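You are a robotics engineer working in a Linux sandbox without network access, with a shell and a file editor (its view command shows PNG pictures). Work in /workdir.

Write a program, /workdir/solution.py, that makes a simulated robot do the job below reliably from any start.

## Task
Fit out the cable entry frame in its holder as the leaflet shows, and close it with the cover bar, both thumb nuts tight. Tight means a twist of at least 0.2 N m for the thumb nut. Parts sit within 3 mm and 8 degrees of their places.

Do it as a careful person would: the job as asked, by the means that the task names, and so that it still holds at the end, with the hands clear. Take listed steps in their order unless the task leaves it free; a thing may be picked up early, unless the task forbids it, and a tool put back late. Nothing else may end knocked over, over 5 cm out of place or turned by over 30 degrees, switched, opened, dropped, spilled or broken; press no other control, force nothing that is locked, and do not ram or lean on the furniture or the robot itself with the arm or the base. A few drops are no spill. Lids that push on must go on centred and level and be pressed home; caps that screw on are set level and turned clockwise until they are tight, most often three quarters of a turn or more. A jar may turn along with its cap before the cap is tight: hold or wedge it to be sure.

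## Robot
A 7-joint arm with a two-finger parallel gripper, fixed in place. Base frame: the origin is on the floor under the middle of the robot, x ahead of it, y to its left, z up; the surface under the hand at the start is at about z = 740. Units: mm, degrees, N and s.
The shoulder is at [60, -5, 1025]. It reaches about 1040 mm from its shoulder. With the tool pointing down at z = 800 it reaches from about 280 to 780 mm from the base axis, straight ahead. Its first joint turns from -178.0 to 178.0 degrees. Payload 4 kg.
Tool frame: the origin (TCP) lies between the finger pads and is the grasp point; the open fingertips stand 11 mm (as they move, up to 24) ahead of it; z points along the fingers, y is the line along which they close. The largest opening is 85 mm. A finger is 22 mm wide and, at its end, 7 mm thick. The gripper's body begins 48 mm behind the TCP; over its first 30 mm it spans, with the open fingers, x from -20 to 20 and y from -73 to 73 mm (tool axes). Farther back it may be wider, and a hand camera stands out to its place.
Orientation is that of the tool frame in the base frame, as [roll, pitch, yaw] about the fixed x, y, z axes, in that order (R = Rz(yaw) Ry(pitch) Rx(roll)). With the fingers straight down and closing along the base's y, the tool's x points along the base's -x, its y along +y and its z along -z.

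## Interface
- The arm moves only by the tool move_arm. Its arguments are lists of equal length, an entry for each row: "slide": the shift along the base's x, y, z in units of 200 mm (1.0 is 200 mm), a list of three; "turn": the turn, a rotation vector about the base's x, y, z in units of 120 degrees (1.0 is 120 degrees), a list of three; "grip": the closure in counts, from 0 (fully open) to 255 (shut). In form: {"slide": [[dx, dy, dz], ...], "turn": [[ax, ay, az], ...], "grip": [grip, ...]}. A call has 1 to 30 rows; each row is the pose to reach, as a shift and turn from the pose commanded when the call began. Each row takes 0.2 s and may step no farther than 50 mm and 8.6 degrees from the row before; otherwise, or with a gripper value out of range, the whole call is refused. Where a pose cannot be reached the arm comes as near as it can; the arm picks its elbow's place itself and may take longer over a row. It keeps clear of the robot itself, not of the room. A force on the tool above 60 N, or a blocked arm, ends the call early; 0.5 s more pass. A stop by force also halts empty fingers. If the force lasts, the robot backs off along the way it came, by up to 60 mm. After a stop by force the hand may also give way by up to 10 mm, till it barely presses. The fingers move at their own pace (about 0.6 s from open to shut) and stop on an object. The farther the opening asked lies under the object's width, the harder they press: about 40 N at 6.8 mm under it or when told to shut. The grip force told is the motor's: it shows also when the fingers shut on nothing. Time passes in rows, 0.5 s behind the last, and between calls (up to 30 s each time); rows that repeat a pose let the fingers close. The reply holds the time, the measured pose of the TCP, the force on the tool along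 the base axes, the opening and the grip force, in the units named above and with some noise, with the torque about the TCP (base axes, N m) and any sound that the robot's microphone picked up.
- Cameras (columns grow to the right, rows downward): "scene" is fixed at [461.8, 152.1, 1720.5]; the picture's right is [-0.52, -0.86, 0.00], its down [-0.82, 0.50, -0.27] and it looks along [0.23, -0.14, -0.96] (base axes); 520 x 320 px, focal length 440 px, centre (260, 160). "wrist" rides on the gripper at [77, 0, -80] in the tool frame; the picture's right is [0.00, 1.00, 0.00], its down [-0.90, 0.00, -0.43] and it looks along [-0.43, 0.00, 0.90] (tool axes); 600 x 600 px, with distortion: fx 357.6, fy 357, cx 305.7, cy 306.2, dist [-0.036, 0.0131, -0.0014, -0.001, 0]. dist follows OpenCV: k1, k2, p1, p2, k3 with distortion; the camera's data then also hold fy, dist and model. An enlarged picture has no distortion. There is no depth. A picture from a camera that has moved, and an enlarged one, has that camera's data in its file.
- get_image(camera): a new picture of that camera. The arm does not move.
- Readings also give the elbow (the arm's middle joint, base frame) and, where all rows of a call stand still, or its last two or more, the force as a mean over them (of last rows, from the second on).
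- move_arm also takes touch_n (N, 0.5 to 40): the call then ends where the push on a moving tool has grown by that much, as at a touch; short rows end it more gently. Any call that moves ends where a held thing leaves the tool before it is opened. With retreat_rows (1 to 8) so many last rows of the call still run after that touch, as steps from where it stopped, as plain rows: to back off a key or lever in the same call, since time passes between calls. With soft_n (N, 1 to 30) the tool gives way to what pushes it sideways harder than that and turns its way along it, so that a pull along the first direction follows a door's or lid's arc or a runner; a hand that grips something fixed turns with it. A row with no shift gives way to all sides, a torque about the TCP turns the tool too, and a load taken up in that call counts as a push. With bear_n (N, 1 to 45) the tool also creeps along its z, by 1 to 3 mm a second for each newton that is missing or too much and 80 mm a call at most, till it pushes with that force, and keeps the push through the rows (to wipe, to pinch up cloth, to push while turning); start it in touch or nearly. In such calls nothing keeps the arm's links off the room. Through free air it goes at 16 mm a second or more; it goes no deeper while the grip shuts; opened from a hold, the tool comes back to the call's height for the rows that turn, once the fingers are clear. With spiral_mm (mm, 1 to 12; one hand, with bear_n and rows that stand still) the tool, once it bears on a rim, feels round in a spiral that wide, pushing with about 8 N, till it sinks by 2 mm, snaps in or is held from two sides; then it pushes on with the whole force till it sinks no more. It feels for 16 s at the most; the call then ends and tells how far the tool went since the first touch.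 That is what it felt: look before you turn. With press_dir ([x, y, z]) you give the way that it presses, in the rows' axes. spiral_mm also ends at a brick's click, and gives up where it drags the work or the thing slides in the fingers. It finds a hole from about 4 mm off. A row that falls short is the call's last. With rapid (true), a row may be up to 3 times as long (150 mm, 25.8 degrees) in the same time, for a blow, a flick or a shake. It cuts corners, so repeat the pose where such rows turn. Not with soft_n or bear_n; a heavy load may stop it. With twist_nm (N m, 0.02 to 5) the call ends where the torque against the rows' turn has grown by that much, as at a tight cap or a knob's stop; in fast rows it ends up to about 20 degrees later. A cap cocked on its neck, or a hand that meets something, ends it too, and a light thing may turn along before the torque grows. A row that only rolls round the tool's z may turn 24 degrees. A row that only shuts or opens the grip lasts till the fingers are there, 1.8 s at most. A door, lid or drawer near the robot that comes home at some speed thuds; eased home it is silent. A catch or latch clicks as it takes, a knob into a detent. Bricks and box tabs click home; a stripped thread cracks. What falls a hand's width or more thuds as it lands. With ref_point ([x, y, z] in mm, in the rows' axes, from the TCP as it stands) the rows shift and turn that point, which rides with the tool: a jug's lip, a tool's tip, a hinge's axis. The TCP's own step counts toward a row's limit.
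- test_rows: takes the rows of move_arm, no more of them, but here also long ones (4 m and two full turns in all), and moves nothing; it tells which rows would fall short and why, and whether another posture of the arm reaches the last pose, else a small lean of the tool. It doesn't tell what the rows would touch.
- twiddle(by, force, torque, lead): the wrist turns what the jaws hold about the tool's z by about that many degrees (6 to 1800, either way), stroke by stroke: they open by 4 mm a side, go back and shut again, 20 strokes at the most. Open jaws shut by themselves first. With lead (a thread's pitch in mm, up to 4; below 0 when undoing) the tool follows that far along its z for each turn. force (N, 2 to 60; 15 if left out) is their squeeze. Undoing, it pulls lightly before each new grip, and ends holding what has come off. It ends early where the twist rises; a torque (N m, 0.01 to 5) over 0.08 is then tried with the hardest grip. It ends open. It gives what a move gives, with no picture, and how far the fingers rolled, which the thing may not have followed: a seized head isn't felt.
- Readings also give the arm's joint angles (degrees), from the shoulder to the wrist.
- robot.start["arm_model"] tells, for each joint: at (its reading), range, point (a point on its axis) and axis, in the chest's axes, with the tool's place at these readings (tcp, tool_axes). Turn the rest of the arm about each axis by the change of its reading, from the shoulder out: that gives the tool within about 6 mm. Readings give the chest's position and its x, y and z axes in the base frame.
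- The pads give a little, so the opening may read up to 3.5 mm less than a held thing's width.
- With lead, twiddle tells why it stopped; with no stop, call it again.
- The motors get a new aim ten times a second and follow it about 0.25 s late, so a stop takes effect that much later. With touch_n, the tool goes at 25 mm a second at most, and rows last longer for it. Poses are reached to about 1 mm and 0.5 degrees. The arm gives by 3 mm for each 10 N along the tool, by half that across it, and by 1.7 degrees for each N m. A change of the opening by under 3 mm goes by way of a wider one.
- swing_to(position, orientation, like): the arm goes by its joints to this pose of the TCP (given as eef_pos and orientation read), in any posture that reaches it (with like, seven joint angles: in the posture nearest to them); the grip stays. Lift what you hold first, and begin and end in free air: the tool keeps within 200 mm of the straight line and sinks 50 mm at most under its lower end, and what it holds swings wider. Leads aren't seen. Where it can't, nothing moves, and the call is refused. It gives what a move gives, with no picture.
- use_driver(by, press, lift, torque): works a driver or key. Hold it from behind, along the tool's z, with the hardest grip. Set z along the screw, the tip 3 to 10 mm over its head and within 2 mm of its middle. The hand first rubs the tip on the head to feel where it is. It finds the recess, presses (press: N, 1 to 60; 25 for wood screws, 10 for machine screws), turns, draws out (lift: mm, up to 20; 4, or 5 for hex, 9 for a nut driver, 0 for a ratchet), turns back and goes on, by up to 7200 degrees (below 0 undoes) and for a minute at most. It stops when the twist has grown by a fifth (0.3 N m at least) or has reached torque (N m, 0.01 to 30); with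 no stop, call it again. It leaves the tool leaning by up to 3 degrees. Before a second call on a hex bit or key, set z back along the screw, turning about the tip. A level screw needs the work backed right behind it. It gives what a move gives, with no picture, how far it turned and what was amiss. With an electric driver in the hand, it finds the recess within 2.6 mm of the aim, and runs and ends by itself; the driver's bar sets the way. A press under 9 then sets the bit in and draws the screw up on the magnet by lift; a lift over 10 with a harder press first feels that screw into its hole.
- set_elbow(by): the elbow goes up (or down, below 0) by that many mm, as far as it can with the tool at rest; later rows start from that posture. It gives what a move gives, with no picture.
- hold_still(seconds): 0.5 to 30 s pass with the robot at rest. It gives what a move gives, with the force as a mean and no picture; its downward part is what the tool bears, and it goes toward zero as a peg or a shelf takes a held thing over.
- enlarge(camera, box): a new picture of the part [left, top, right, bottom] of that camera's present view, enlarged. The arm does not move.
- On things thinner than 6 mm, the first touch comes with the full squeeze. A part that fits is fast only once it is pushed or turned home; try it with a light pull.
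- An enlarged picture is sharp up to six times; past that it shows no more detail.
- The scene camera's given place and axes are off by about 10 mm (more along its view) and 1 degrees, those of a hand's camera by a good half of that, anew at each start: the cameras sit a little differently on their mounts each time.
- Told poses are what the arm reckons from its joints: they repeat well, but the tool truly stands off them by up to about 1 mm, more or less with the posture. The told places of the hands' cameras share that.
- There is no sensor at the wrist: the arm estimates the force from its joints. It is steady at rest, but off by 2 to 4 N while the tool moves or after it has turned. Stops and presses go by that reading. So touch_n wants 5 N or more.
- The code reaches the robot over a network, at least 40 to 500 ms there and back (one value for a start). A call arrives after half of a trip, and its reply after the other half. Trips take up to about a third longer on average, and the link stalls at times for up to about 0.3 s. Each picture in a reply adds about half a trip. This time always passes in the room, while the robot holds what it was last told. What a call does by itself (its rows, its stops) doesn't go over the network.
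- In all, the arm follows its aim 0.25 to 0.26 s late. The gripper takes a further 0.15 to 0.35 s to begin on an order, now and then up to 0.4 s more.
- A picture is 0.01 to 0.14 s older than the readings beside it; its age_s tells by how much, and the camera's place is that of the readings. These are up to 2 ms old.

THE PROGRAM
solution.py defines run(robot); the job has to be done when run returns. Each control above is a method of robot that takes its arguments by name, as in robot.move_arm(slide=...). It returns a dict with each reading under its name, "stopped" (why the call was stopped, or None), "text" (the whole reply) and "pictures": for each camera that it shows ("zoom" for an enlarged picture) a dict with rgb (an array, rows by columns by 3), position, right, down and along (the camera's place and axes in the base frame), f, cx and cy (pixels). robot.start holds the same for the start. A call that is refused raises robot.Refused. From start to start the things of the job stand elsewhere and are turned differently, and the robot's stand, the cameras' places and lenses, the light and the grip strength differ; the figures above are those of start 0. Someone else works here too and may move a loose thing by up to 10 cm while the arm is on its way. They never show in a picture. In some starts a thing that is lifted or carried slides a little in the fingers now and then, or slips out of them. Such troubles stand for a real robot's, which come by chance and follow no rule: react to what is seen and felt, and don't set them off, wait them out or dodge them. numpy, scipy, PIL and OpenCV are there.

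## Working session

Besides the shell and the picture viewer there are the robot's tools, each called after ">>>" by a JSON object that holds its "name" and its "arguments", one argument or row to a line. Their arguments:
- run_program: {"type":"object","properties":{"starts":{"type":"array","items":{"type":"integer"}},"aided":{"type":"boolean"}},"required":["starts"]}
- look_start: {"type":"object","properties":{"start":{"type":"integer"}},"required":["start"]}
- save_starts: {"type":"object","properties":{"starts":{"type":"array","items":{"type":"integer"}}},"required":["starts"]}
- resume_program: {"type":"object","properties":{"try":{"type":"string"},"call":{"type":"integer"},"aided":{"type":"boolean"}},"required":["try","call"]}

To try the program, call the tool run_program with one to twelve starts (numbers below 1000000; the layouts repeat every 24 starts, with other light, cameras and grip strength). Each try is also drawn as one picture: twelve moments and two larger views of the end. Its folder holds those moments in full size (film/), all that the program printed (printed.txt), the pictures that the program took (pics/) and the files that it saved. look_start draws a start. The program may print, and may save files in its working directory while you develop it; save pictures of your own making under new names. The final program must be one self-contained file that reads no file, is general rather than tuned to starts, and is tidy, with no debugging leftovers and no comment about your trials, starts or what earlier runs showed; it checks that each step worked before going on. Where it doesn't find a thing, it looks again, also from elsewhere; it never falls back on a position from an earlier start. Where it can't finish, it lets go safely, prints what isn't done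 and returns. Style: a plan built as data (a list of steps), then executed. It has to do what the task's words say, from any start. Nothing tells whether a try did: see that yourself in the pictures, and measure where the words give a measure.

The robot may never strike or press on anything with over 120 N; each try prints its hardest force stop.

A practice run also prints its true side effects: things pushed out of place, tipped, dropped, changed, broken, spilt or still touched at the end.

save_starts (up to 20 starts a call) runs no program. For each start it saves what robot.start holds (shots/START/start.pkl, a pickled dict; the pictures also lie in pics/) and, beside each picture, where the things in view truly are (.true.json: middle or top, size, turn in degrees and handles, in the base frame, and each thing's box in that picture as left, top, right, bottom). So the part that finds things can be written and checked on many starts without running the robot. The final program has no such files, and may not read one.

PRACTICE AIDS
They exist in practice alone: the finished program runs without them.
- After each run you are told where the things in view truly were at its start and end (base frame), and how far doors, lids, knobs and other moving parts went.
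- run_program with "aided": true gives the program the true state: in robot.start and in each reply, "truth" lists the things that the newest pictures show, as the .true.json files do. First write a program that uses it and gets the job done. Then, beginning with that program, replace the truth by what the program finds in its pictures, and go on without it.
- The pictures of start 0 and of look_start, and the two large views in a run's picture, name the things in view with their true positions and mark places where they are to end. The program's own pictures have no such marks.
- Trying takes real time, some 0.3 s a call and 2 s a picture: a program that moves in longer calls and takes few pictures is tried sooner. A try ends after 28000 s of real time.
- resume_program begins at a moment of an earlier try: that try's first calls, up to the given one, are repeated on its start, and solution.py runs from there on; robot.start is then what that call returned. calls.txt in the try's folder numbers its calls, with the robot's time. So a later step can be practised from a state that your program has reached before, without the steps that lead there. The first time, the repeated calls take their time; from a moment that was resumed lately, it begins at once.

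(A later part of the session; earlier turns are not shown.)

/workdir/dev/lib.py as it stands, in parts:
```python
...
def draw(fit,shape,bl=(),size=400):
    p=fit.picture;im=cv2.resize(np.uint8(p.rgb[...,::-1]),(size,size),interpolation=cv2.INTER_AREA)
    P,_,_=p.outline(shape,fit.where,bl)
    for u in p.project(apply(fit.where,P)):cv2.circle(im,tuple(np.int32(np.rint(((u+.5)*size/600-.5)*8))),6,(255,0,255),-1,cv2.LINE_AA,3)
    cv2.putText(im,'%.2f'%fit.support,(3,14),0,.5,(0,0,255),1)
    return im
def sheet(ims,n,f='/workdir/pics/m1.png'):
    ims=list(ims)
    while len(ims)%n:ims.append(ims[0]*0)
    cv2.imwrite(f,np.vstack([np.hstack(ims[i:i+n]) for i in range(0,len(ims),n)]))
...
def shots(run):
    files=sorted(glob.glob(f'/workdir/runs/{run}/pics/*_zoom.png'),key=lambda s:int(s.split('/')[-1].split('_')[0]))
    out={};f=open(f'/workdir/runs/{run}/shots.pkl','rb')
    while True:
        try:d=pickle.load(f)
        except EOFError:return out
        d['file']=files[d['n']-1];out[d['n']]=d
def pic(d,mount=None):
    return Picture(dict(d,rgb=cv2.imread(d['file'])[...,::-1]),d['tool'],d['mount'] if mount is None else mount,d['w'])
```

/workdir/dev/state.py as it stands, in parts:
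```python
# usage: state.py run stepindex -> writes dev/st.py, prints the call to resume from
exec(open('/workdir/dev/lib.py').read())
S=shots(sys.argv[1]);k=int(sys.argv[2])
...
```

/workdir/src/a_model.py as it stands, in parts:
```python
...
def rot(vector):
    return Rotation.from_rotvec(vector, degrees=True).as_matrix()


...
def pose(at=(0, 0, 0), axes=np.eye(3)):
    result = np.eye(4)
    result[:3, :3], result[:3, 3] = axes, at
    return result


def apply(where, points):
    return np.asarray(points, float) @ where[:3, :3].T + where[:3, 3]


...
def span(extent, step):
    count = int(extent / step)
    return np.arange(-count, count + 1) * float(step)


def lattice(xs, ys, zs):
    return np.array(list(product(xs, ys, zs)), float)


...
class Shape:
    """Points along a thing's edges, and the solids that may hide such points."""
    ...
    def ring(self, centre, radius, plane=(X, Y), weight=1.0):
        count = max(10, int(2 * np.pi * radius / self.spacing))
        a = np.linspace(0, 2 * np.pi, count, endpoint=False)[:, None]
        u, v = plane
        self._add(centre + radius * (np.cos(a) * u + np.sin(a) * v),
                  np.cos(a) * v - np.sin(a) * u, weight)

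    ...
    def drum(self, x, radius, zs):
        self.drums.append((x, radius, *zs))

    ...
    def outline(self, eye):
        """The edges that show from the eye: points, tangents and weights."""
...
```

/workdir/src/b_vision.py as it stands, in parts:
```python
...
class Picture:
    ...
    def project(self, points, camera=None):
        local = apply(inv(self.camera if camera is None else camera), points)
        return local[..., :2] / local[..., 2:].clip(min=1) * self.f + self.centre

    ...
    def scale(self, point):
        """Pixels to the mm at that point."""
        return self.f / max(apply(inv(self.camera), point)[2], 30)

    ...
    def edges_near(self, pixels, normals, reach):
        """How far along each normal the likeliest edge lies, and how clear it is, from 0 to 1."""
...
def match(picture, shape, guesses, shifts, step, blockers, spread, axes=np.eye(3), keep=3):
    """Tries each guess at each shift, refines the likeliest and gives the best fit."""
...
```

```bash
cd /workdir && grep -v '^  #' runs/018_start5/log.txt | cut -c1-230; ls runs/018_start5 | head -60
```

```text
FIT f001 p2 inspect brass sup 1.00 lik 1.00 [ 717.5 -181.1  755.7] yaw -5.1 tilt 0.4  [([743.0, -131.0, 755.0], -116.0, 0), ([718.0, -181.0, 755.0], -116.0, 0)]
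FIT f002 p3 inspect brass sup 1.00 lik 1.00 [ 718.2 -181.7  755.2] yaw -0.2 tilt 0.2  [([743.0, -131.0, 755.0], -116.0, 0), ([718.0, -181.0, 755.0], -116.0, 0)]
FIT f003 p4 held brass sup 0.94 lik 0.94 [ 718.  -182.1  871. ] held [-0.2  0.  19. ] [-0.  -0.7  0. ] [([743.0, -131.0, 755.0], -116.0, 0), ([718.0, -181.0, 872.0], -116.0, 1)]
FIT f004 p6 inspect brass sup 0.96 lik 0.96 [559.6 -76.6 747.7] yaw -177.0 tilt 0.1  [([743.0, -131.0, 755.0], -116.0, 0), ([560.0, -76.0, 747.0], -119.0, 0)]
FIT f005 p7 inspect brass sup 0.98 lik 0.98 [560.6 -77.7 745.7] yaw -172.6 tilt 0.3  [([743.0, -131.0, 755.0], -116.0, 0), ([560.0, -76.0, 747.0], -119.0, 0)]
FIT f006 p8 held brass sup 0.91 lik 0.91 [560.4 -77.3 871.6] held [-0.3  0.  18.9] [-0.  -0.3  0. ] [([743.0, -131.0, 755.0], -116.0, 0), ([560.0, -76.0, 872.0], -119.0, 0)]
FIT f007 p10 inspect brass sup 0.81 lik 0.81 [577.9 -28.9 758. ] yaw -178.9 tilt 0.6  [([743.0, -131.0, 755.0], -116.0, 0), ([576.0, -32.0, 747.0], 67.0, 180)]
FIT f008 p11 inspect brass sup 0.80 lik 0.80 [576.3 -30.2 745.5] yaw -5.8 tilt 0.4  [([743.0, -131.0, 755.0], -116.0, 0), ([576.0, -32.0, 747.0], 67.0, 180)]
FIT f009 p12 held brass sup 0.79 lik 0.79 [576.1 -32.2 866. ] held [-2.5  0.1 24.2] [ 0.  -1.1  0. ] [([743.0, -131.0, 755.0], -116.0, 0), ([576.0, -31.0, 872.0], 68.0, 180)]
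FIT f010 p14 inspect brass sup 0.79 lik 0.79 [560.2 -84.7 746.8] yaw -7.7 tilt 0.2  [([743.0, -131.0, 755.0], -116.0, 0), ([560.0, -86.0, 747.0], 72.0, 180)]
FIT f011 p15 inspect brass sup 0.81 lik 0.81 [559.8 -85.2 743.4] yaw -4.1 tilt 0.2  [([743.0, -131.0, 755.0], -116.0, 0), ([560.0, -86.0, 747.0], 72.0, 180)]
FIT f012 p16 held brass sup 0.81 lik 0.81 [559.8 -86.5 865.4] held [-1.3  0.  24.4] [ 0.  -0.7  0. ] [([743.0, -131.0, 755.0], -116.0, 0), ([560.0, -85.0, 872.0], 72.0, 180)]
FIT f013 p18 inspect brass sup 0.97 lik 0.97 [541.2 -76.7 748. ] yaw -177.2 tilt 0.3  [([743.0, -131.0, 755.0], -116.0, 0), ([542.0, -77.0, 747.0], 151.0, 0)]
FIT f014 p19 inspect brass sup 0.98 lik 0.98 [541.9 -77.6 747.2] yaw -179.7 tilt 0.3  [([743.0, -131.0, 755.0], -116.0, 0), ([542.0, -77.0, 747.0], 151.0, 0)]
FIT f015 p20 held brass sup 0.95 lik 0.95 [541.7 -77.7 872.1] held [-0.2  0.  18.1] [-0.  -0.5  0. ] [([743.0, -131.0, 755.0], -116.0, 0), ([541.0, -77.0, 872.0], 151.0, 0)]
FIT f016 p22 inspect brass sup 0.79 lik 0.79 [513.6 -96.5 747. ] yaw -8.2 tilt 0.3  [([743.0, -131.0, 755.0], -116.0, 0), ([513.0, -98.0, 747.0], 165.0, 180)]
FIT f017 p23 inspect brass sup 0.83 lik 0.83 [512.9 -97.1 744.1] yaw -175.8 tilt 0.2  [([743.0, -131.0, 755.0], -116.0, 0), ([513.0, -98.0, 747.0], 165.0, 180)]
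FIT f018 p24 held brass sup 0.79 lik 0.79 [512.7 -99.2 865.7] held [-1.9  0.1 24.6] [-0.  -0.7  0. ] [([743.0, -131.0, 755.0], -116.0, 0), ([512.0, -98.0, 872.0], 165.0, 180)]
FIT f019 p26 inspect brass sup 0.81 lik 0.81 [560.1 -62.9 746.9] yaw -1.7 tilt 177.6  [([743.0, -131.0, 755.0], -116.0, 0), ([560.0, -63.0, 747.0], 172.0, 180)]
FIT f020 p27 inspect brass sup 0.84 lik 0.84 [560.7 -63.4 741.9] yaw -179.5 tilt 0.6  [([743.0, -131.0, 755.0], -116.0, 0), ([560.0, -63.0, 747.0], 172.0, 180)]
FIT f021 p28 inspect brass sup 0.79 lik 0.79 [560.6 -63.6 746.6] yaw -0.4 tilt 177.6  [([743.0, -131.0, 755.0], -116.0, 0), ([560.0, -63.0, 747.0], 172.0, 180)]
FIT f022 p29 inspect brass sup 0.83 lik 0.83 [560.8 -65.1 744.2] yaw -4.4 tilt 0.4  [([743.0, -131.0, 755.0], -116.0, 0), ([560.0, -63.0, 747.0], 172.0, 180)]
FIT f023 p30 inspect brass sup 0.79 lik 0.79 [560.8 -62.6 748.5] yaw -3.1 tilt 177.5  [([743.0, -131.0, 755.0], -116.0, 0), ([560.0, -63.0, 747.0], 172.0, 180)]
SETBACK the thumb nut is not in the fingers
FIT f024 p32 inspect brass sup 0.79 lik 0.79 [ 507.8 -133.1  755.7] yaw -174.9 tilt 177.1  [([743.0, -131.0, 755.0], -116.0, 0), ([506.0, -136.0, 747.0], 176.0, 180)]
FIT f025 p33 inspect brass sup 0.48 lik 0.48 [ 505.7 -135.9  749.5] yaw -33.3 tilt 83.9  [([743.0, -131.0, 755.0], -116.0, 0), ([506.0, -136.0, 747.0], 176.0, 180)]
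FIT f026 p34 held brass sup 0.63 lik 0.63 [ 504.3 -137.7  872.1] held [ 2.8  0.  19.3] [  0.  -32.3   0. ] [([743.0, -131.0, 755.0], -116.0, 0), ([505.0, -136.0, 870.0], 176.0, 180)]
SETBACK regrasp
FIT f027 p36 inspect brass sup 0.83 lik 0.83 [ 551.2 -242.7  746.1] yaw -2.2 tilt 0.3  [([743.0, -131.0, 755.0], -116.0, 0), ([551.0, -245.0, 747.0], -149.0, 180)]
FIT f028 p37 inspect brass sup 0.80 lik 0.80 [ 551.2 -244.8  743. ] yaw -4.9 tilt 0.1  [([743.0, -131.0, 755.0], -116.0, 0), ([551.0, -245.0, 747.0], -149.0, 180)]
FIT f029 p38 held brass sup 0.82 lik 0.82 [ 551.4 -246.1  866.2] held [-1.5  0.1 24.1] [-0.  -0.6  0. ] [([743.0, -131.0, 755.0], -116.0, 0), ([551.0, -245.0, 873.0], -148.0, 180)]
FIT f030 p40 inspect brass sup 0.93 lik 0.93 [580.5 -48.9 747.7] yaw -2.9 tilt 0.3  [([743.0, -131.0, 755.0], -116.0, 0), ([581.0, -49.0, 747.0], -121.0, 0)]
FIT f031 p41 inspect brass sup 0.98 lik 0.98 [581.3 -49.3 747.1] yaw -0.1 tilt 0.1  [([743.0, -131.0, 755.0], -116.0, 0), ([581.0, -49.0, 747.0], -121.0, 0)]
FIT f032 p42 held brass sup 0.95 lik 0.95 [581.5 -49.7 871.3] held [-0.4  0.1 18.5] [ 0.  -0.5  0. ] [([743.0, -131.0, 755.0], -116.0, 0), ([581.0, -49.0, 872.0], -121.0, 0)]
calls.txt
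f001_inspect_brass.jpg
f002_inspect_brass.jpg
f003_held_brass.jpg
f004_inspect_brass.jpg
f005_inspect_brass.jpg
f006_held_brass.jpg
f007_inspect_brass.jpg
f008_inspect_brass.jpg
f009_held_brass.jpg
f010_inspect_brass.jpg
f011_inspect_brass.jpg
f012_held_brass.jpg
f013_inspect_brass.jpg
f014_inspect_brass.jpg
f015_held_brass.jpg
f016_inspect_brass.jpg
f017_inspect_brass.jpg
f018_held_brass.jpg
f019_inspect_brass.jpg
f020_inspect_brass.jpg
f021_inspect_brass.jpg
f022_inspect_brass.jpg
f023_inspect_brass.jpg
f024_inspect_brass.jpg
f025_inspect_brass.jpg
f026_held_brass.jpg
f027_inspect_brass.jpg
f028_inspect_brass.jpg
f029_held_brass.jpg
f030_inspect_brass.jpg
f031_inspect_brass.jpg
f032_held_brass.jpg
film
film.png
log.txt
pics
printed.txt
shots.pkl
solution.py
```

```bash
cd /workdir && cat mont.py; cat dev/lib.py; cd runs/018_start5 && python3 ../../mont.py /tmp/m.png 4 400 f004* f005* f007* f008* f009* f019* f020* f025*
```

```text
import sys,cv2,numpy as np
out=sys.argv[1];n=int(sys.argv[2]);sz=int(sys.argv[3]);fs=sys.argv[4:]
ims=[]
for f in fs:
    im=cv2.imread(f);k=sz/max(im.shape[:2]);im=cv2.resize(im,None,fx=k,fy=k,interpolation=cv2.INTER_AREA if k<1 else cv2.INTER_CUBIC)
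    c=np.zeros((sz,sz,3),np.uint8);c[:im.shape[0],:im.shape[1]]=im[:sz,:sz]
    cv2.putText(c,'/'.join(f.replace('pics/','').split('/')[-2:])[:-4],(3,14),0,.45,(0,0,255),1);ims.append(c)
while len(ims)%n: ims.append(ims[0]*0)
cv2.imwrite(out,np.vstack([np.hstack(ims[i:i+n]) for i in range(0,len(ims),n)]))
import pickle,glob,time,sys
exec(''.join(open(f).read() for f in sorted(glob.glob('/workdir/src/[a-e]_*.py'))))
np.set_printoptions(precision=2,suppress=True,linewidth=170)
def draw(fit,shape,bl=(),size=400):
    p=fit.picture;im=cv2.resize(np.uint8(p.rgb[...,::-1]),(size,size),interpolation=cv2.INTER_AREA)
    P,_,_=p.outline(shape,fit.where,bl)
    for u in p.project(apply(fit.where,P)):cv2.circle(im,tuple(np.int32(np.rint(((u+.5)*size/600-.5)*8))),6,(255,0,255),-1,cv2.LINE_AA,3)
    cv2.putText(im,'%.2f'%fit.support,(3,14),0,.5,(0,0,255),1)
    return im
def sheet(ims,n,f='/workdir/pics/m1.png'):
    ims=list(ims)
    while len(ims)%n:ims.append(ims[0]*0)
    cv2.imwrite(f,np.vstack([np.hstack(ims[i:i+n]) for i in range(0,len(ims),n)]))
def told(d): return pose(d['position'],Rotation.from_matrix(np.c_[d['right'],d['down'],d['along']]).as_matrix())
M0=pose([77,0,-81],rot(-25.47*Y)@rot(90*Z))
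def loadp(f,mount):
    d=pickle.load(open(f,'rb'));p=Picture(d,pose(d['p'],told(d)[:3,:3]@M0[:3,:3].T),mount,d['w']);p.d=d;return p
PARTS={p.name:p for p in(GREY,BLUE,GREEN,RED,BAR,NUT)}
def shots(run):
    files=sorted(glob.glob(f'/workdir/runs/{run}/pics/*_zoom.png'),key=lambda s:int(s.split('/')[-1].split('_')[0]))
    out={};f=open(f'/workdir/runs/{run}/shots.pkl','rb')
    while True:
        try:d=pickle.load(f)
        except EOFError:return out
        d['file']=files[d['n']-1];out[d['n']]=d
def pic(d,mount=None):
    return Picture(dict(d,rgb=cv2.imread(d['file'])[...,::-1]),d['tool'],d['mount'] if mount is None else mount,d['w'])
```

View /tmp/m.png

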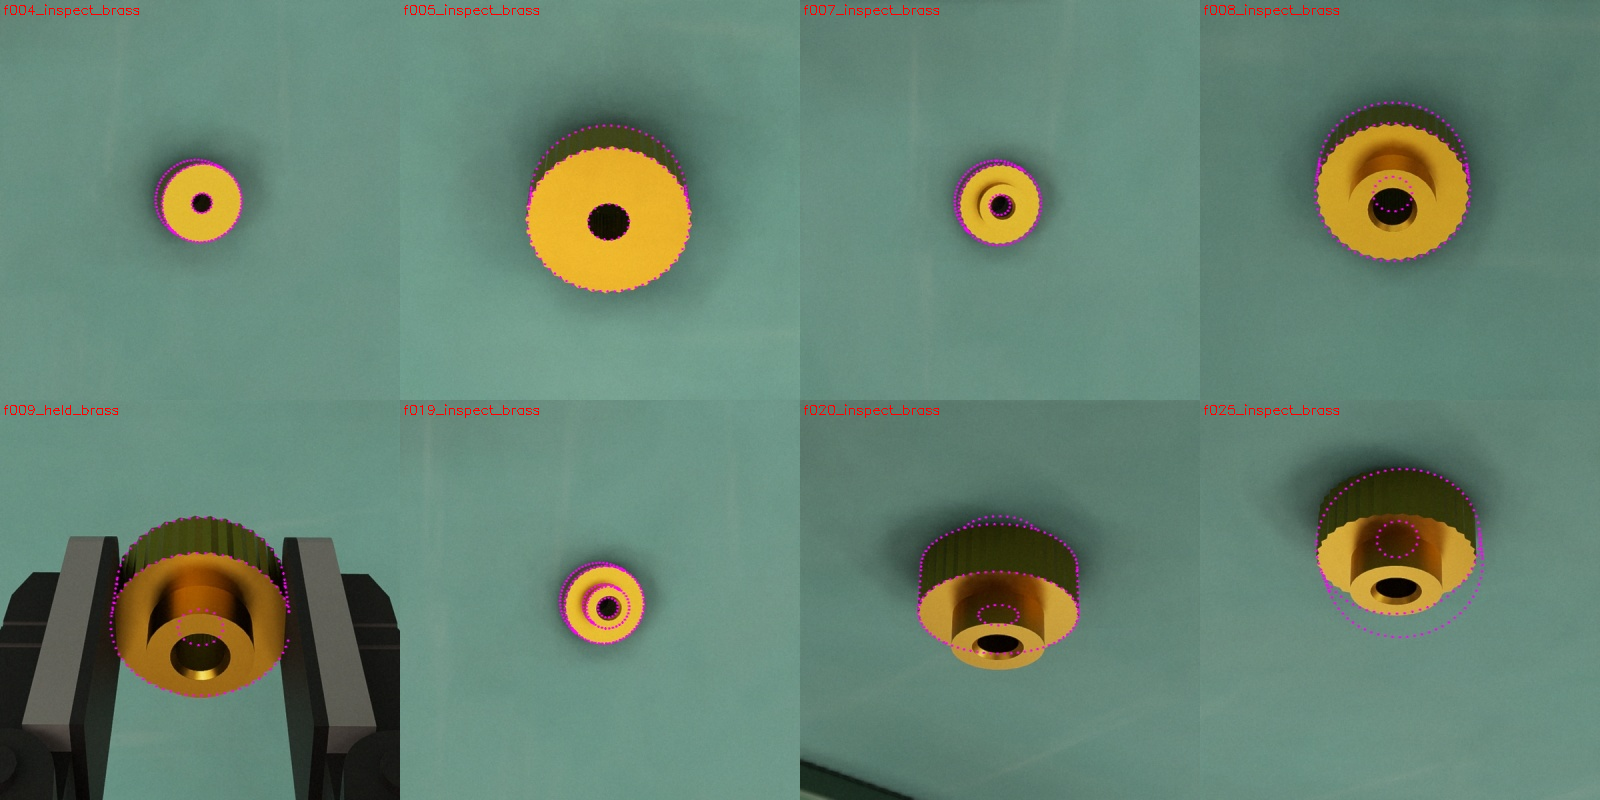

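```bash
cd /workdir && cat > dev/nut1.py <<'E'
exec(open('/workdir/dev/lib.py').read())
S=shots('018_start5')
ims=[]
def head():
    s=Shape(0.6); s.drum(0,13.15,(-1.5,7.5))
    for z in (-1.5,7.5): s.ring((0,0,z),13.15)
    s.drum(0,7.5,(-7.5,-1.5))
    return s
H=head()
for n in (11,12,27,33):
    d=S[n];p=pic(d);t=[t for t in d['truth']['thumb nut'] if t['tilt']>90][0]
    g=pose(t['centre'],rot(180*X))
    f=match(p,H,[g],lattice(span(3,1),span(3,1),[0]),1,[p.gripper],[3,3,3,.3,.3,.01])
    print(n,f.support,f.where[:3,3],t['centre'])
    for z,r in ((-7.5,7),(-7.5,4),(-6.7,3.2),(-1.5,7)):
        out=[]
        for rr in r+span(1,.25):
            s=Shape(.6);s.ring((0,0,z),rr)
            P,N,W=p.outline(s,f.where,[p.gripper]); px=p.project(apply(f.where,P)); sc=p.scale(f.where[:3,3])
            o,c=p.edges_near(px,N,.5*sc); out.append('%.2f:%.2f'%(rr,np.mean((c>0)&(np.abs(o)<.13*sc))))
        print('  ',z,*out)
    s=Shape(.6)
    for z,r in ((-7.5,7),(-7.5,4),(-6.7,3.2),(-1.5,7),(-1.5,13.15)): s.ring((0,0,z),r)
    im=draw(f,s,size=1200)[300:1100,200:1000]; ims.append(im)
sheet(ims,2)
E
python3 dev/nut1.py
```

```text
11 0.9714520483041734 [576.28 -32.51 747.04] [576.0, -32.0, 747.0]
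   -7.5 6.00:0.00 6.25:0.00 6.50:0.00 6.75:0.03 7.00:0.01 7.25:0.00 7.50:0.44 7.75:0.07 8.00:0.07
   -7.5 3.00:0.35 3.25:0.21 3.50:0.17 3.75:0.05 4.00:0.00 4.25:1.00 4.50:0.00 4.75:0.02 5.00:0.02
   -6.7 2.20:0.00 2.45:0.04 2.70:0.00 2.95:0.00 3.20:0.09 3.45:0.67 3.70:0.24 3.95:0.27 4.20:0.14
   -1.5 6.00:0.18 6.25:0.12 6.50:0.10 6.75:0.14 7.00:0.14 7.25:0.08 7.50:0.59 7.75:0.05 8.00:0.14
12 0.9192280354714201 [576.1  -32.09 871.95] [576.0, -31.0, 872.0]
   -7.5 6.00:0.00 6.25:0.00 6.50:0.00 6.75:0.03 7.00:0.00 7.25:0.00 7.50:0.54 7.75:0.35 8.00:0.08
   -7.5 3.00:0.23 3.25:0.21 3.50:0.17 3.75:0.08 4.00:0.37 4.25:0.61 4.50:0.13 4.75:0.00 5.00:0.00
   -6.7 2.20:0.09 2.45:0.08 2.70:0.04 2.95:0.03 3.20:0.03 3.45:0.78 3.70:0.16 3.95:0.10 4.20:0.14
   -1.5 6.00:0.18 6.25:0.12 6.50:0.19 6.75:0.17 7.00:0.03 7.25:0.11 7.50:0.51 7.75:0.15 8.00:0.18
27 1.0 [560.79 -63.3  747.87] [560.0, -63.0, 747.0]
   -7.5 6.00:0.02 6.25:0.00 6.50:0.00 6.75:0.00 7.00:0.00 7.25:0.00 7.50:1.00 7.75:0.64 8.00:0.04
   -7.5 3.00:0.10 3.25:0.21 3.50:0.06 3.75:0.03 4.00:0.66 4.25:1.00 4.50:0.09 4.75:0.00 5.00:0.00
   -6.7 2.20:0.00 2.45:0.00 2.70:0.21 2.95:0.27 3.20:0.70 3.45:0.47 3.70:0.05 3.95:0.05 4.20:0.09
   -1.5 6.00:0.16 6.25:0.23 6.50:0.21 6.75:0.10 7.00:0.18 7.25:0.08 7.50:0.49 7.75:0.22 8.00:0.16
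33 1.0 [ 506.7  -136.34  747.9 ] [506.0, -136.0, 747.0]
   -7.5 6.00:0.00 6.25:0.00 6.50:0.01 6.75:0.01 7.00:0.00 7.25:0.00 7.50:0.96 7.75:0.67 8.00:0.06
   -7.5 3.00:0.03 3.25:0.09 3.50:0.14 3.75:0.03 4.00:0.59 4.25:1.00 4.50:0.02 4.75:0.00 5.00:0.00
   -6.7 2.20:0.00 2.45:0.08 2.70:0.11 2.95:0.23 3.20:0.70 3.45:0.47 3.70:0.03 3.95:0.05 4.20:0.07
   -1.5 6.00:0.21 6.25:0.26 6.50:0.21 6.75:0.07 7.00:0.23 7.25:0.13 7.50:0.55 7.75:0.20 8.00:0.18
```

View /workdir/pics/m1.png

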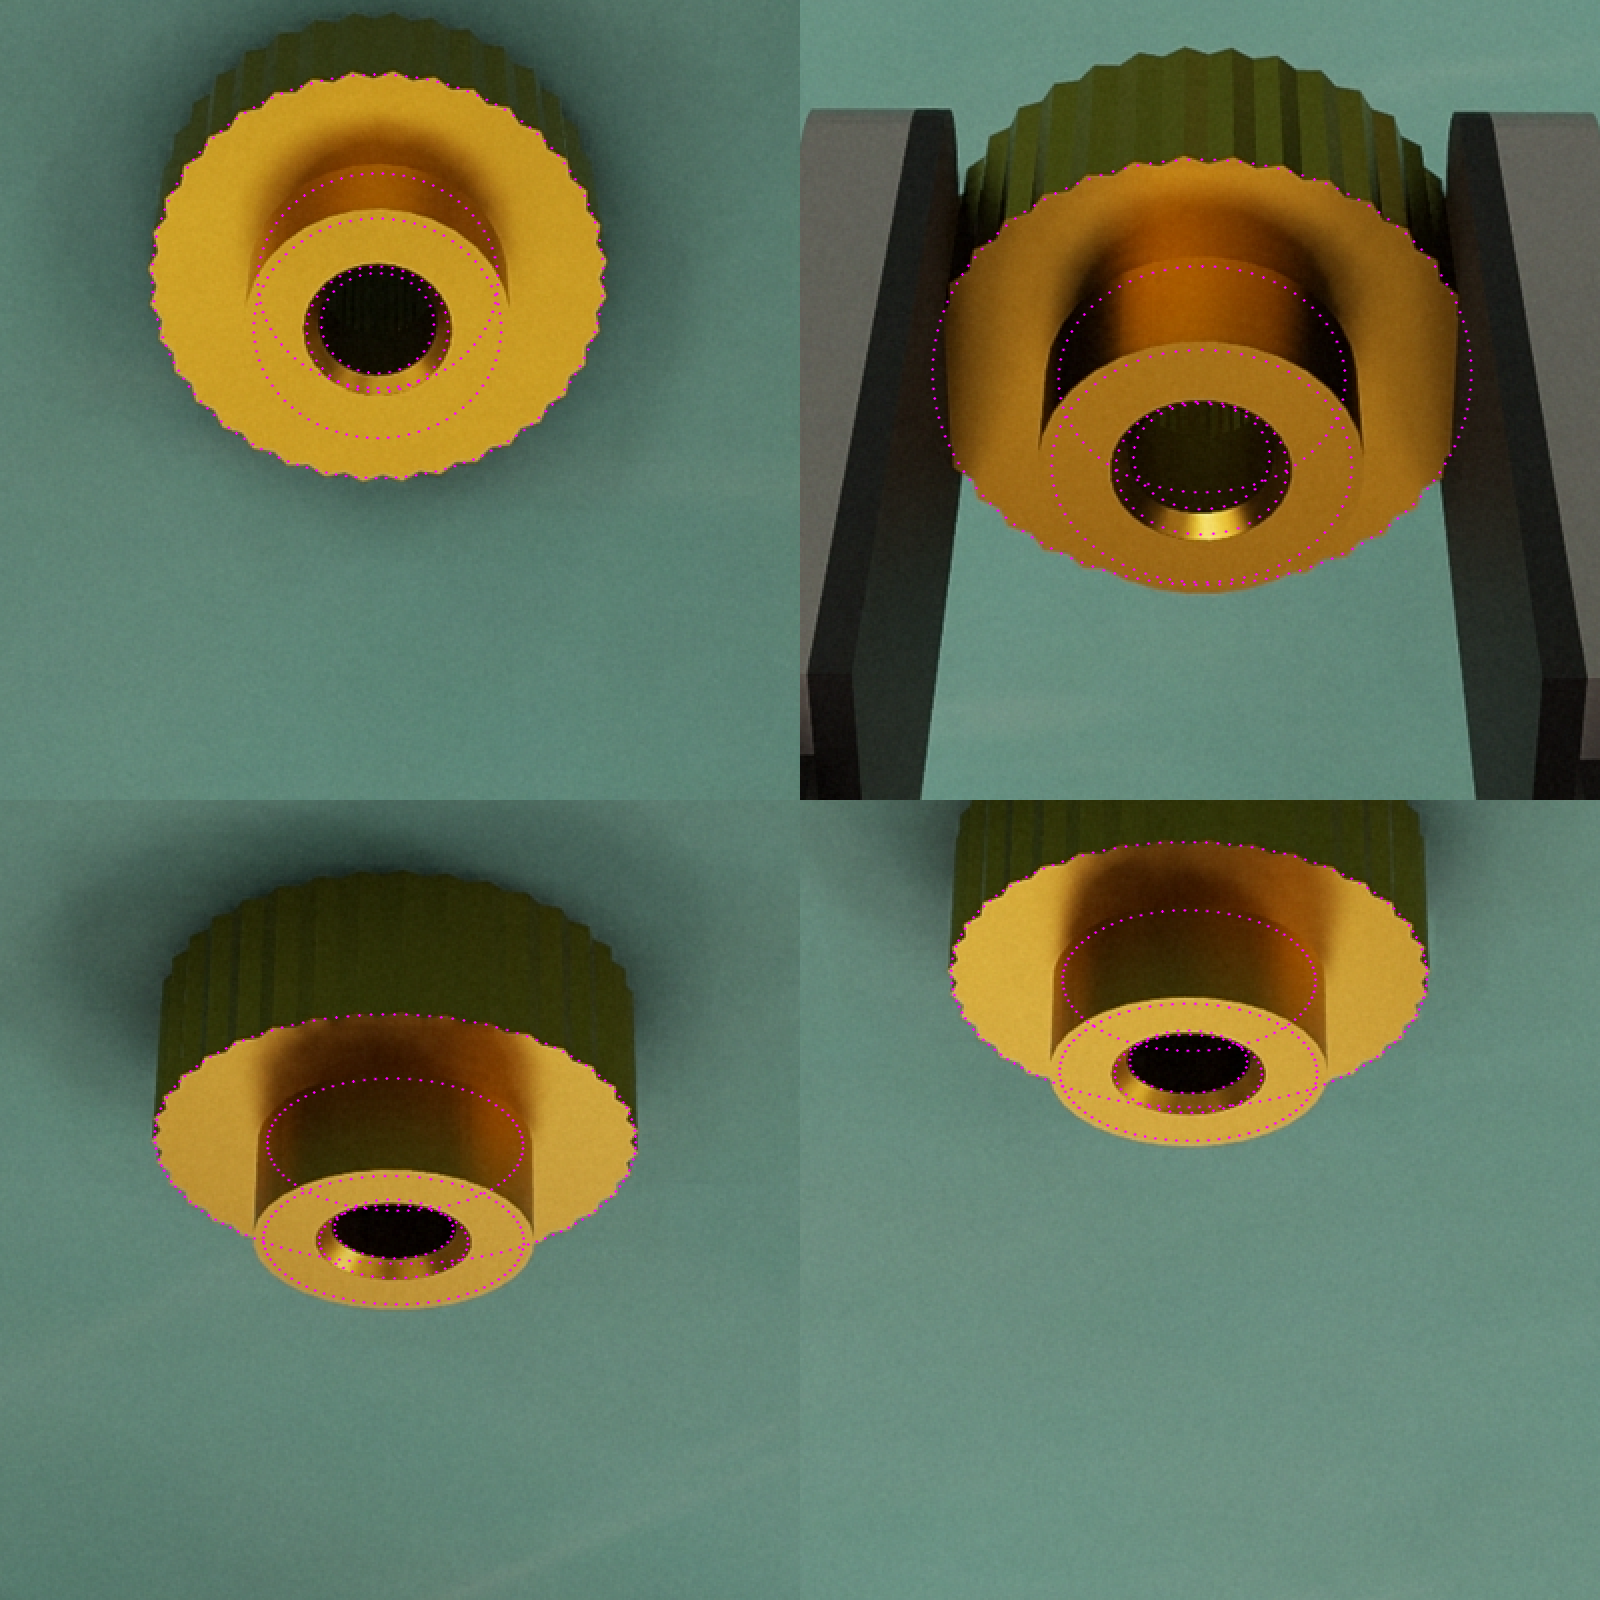

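```bash
cd /workdir && cat rep.py sub.py; for r in runs/01[3-6]_*; do grep -B6 -h 'SETBACK.*not in the fingers' $r/log.txt | grep -v FIT | cut -c1-110 | sed "s|^|${r#runs/} |"; done
```

```text
import sys,glob,re,os
for d in sorted(glob.glob(f'/workdir/runs/{sys.argv[1]}_start*'),key=lambda s:int(s.split('start')[1])):
    if not os.path.exists(d+'/log.txt'): continue
    L=open(d+'/log.txt').read().split('\n'); print('==',d.split('/')[-1])
    step=''
    for i,l in enumerate(L):
        if l.startswith('STEP'): step=l[5:].split(' cpu')[0]
        if l.startswith('SETBACK'):
            prev=[x for x in L[:i] if x.startswith('  #')][-1]
            nxt=[x for x in L[i:] if x.startswith('FIT')]
            m=re.match(r'\s*(#\d+).*?(\[.*?\]).* w (\S+) j3/7 \S+ \S+(.*)',prev)
            print('  ',l[8:],'|',m[1],m[2],m[3],m[4][:50],'| then',nxt[0][nxt[0].find('[(['):] if nxt and '[([' in nxt[0] else '')
        if l.startswith('LINE_UP') and '(0, 0)' not in l: print('  ',l)
def sub(f,a,b,n=1):
    f={'a':'a_model','b':'b_vision','c':'c_hand','d':'d_grasp','e':'e_job','z':'z_dev'}[f]; f='/workdir/src/'+f+'.py'
    s=open(f).read(); assert s.count(a)>=1 and (n==0 or s.count(a)==n),(f,s.count(a),a); open(f,'w').write(s.replace(a,b))
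016_start1   #116 move 10 t 205.1 [592.3, -213.4, 767.7] [-78.2   0.5   0.2] F [-0.5  0.3  0.6] Tz 0.15 w 30.3 j3/7 -16 1
016_start1   #117 move  t 207.0 [592.3, -213.5, 768.0] [-78.2   0.5   0.2] F [-0.3  0.5  0.8] Tz 0.16 w 20.1 j3/7 -16 112
016_start1   #118 move  t 208.8 [592.8, -213.5, 792.4] [-78.2   0.5   0.3] F [-0.5  0.5  0.4] Tz -0.03 w 20.1 j3/7 -17 11
016_start1   #119 move  t 210.9 [593.0, -212.8, 889.4] [-78.2   0.5   0.3] F [-1.1 -0.4  0.1] Tz 0.1 w 20.1 j3/7 -19 113
016_start1   #121 move  t 214.1 [669.8, 3.1, 889.2] [-87.8   0.3  -0.1] F [-0.8  0.8  0.6] Tz 0.1 w 0.0 j3/7 -16 84 heard
016_start1 SETBACK the small red grommet is not in the fingers
016_start12   #48 move  t 90.5 [592.7, 242.5, 813.3] [-81.6  -0.2   0.1] F [-1.  -1.7 -1. ] Tz 0.04 w 30.4 j3/7 -39 49
016_start12   #49 move 10 t 94.8 [593.1, 241.9, 767.3] [-81.6  -0.2   0.1] F [ 1.   0.7 -0.8] Tz 0.0 w 30.4 j3/7 -37 48
016_start12   #50 move  t 96.5 [593.0, 242.1, 767.6] [-81.6  -0.2   0.1] F [ 1.1  0.2 -1.1] Tz -0.01 w 20.1 j3/7 -37 48
016_start12   #51 move  t 98.6 [592.2, 242.1, 792.3] [-81.6  -0.2   0.1] F [ 1.1  0.9 -0.5] Tz -0.21 w 0.0 j3/7 -38 49 sto
016_start12   #52 move  t 100.4 [592.0, 242.5, 889.9] [-81.6  -0.2   0.1] F [ 1.3  0.3 -0.8] Tz -0.11 w 0.0 j3/7 -41 53
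016_start12 SETBACK the small green grommet is not in the fingers
016_start4   #84 move  t 153.4 [611.2, -129.8, 812.9] [-62.7  -0.3   0. ] F [-0.9 -1.3  1.3] Tz 0.15 w 30.4 j3/7 -38 105
016_start4   #85 move 10 t 157.4 [611.4, -129.7, 768.1] [-62.7  -0.3   0. ] F [-1.2  0.9  0.3] Tz 0.02 w 30.4 j3/7 -36 10
016_start4   #86 move  t 159.2 [611.4, -129.6, 768.1] [-62.7  -0.3  -0.1] F [-0.9  0.7 -0.1] Tz 0.03 w 20.0 j3/7 -36 103
016_start4   #87 move  t 160.7 [611.1, -129.7, 792.6] [-62.7  -0.3  -0.1] F [ 0.2  0.7 -2.1] Tz -0.17 w 20.0 j3/7 -37 104
016_start4   #88 move  t 162.5 [611.2, -129.4, 889.5] [-62.7  -0.3   0. ] F [-1.3  1.4 -0.8] Tz -0.09 w 10.0 j3/7 -40 108
016_start4 SETBACK the small red grommet is not in the fingers
016_start8   #102 move  t 205.3 [765.8, -30.7, 820.0] [-114.6   -0.1    0.3] F [-1.1  0.2 -0.1] Tz -0.21 w 30.4 j3/7 -28 
016_start8   #103 move 10 t 209.7 [766.6, -31.1, 774.9] [-114.5   -0.1    0.3] F [-0.3 -1.   0.5] Tz 0.12 w 30.4 j3/7 -28
016_start8   #104 move  t 211.4 [766.7, -31.0, 775.4] [-114.    -0.1    0.3] F [-0.  -0.9  0.4] Tz 0.06 w 20.0 j3/7 -28 6
016_start8   #105 move  t 213.2 [766.4, -30.5, 799.5] [-114.    -0.1    0.3] F [-0.8 -1.5  0.2] Tz -0.07 w 20.0 j3/7 -28 
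016_start8   #106 move  t 215.2 [758.6, -30.4, 890.0] [-114.    -0.1    0.3] F [ 0.7  0.5 -0.4] Tz -0.01 w 0.0 j3/7 -28 6
016_start8 SETBACK the large blue grommet is not in the fingers
```

```bash
cd /workdir && ls runs/018_start5/pics | head -5; python3 mont.py /tmp/m.png 2 700 $(ls runs/018_start5/pics/*_zoom.png | head -1) $(ls runs/016_start7/pics/*_zoom.png | sed -n 6p)
```

```text
188_wrist.json
188_wrist.png
190_zoom.json
190_zoom.png
191_zoom.json
```

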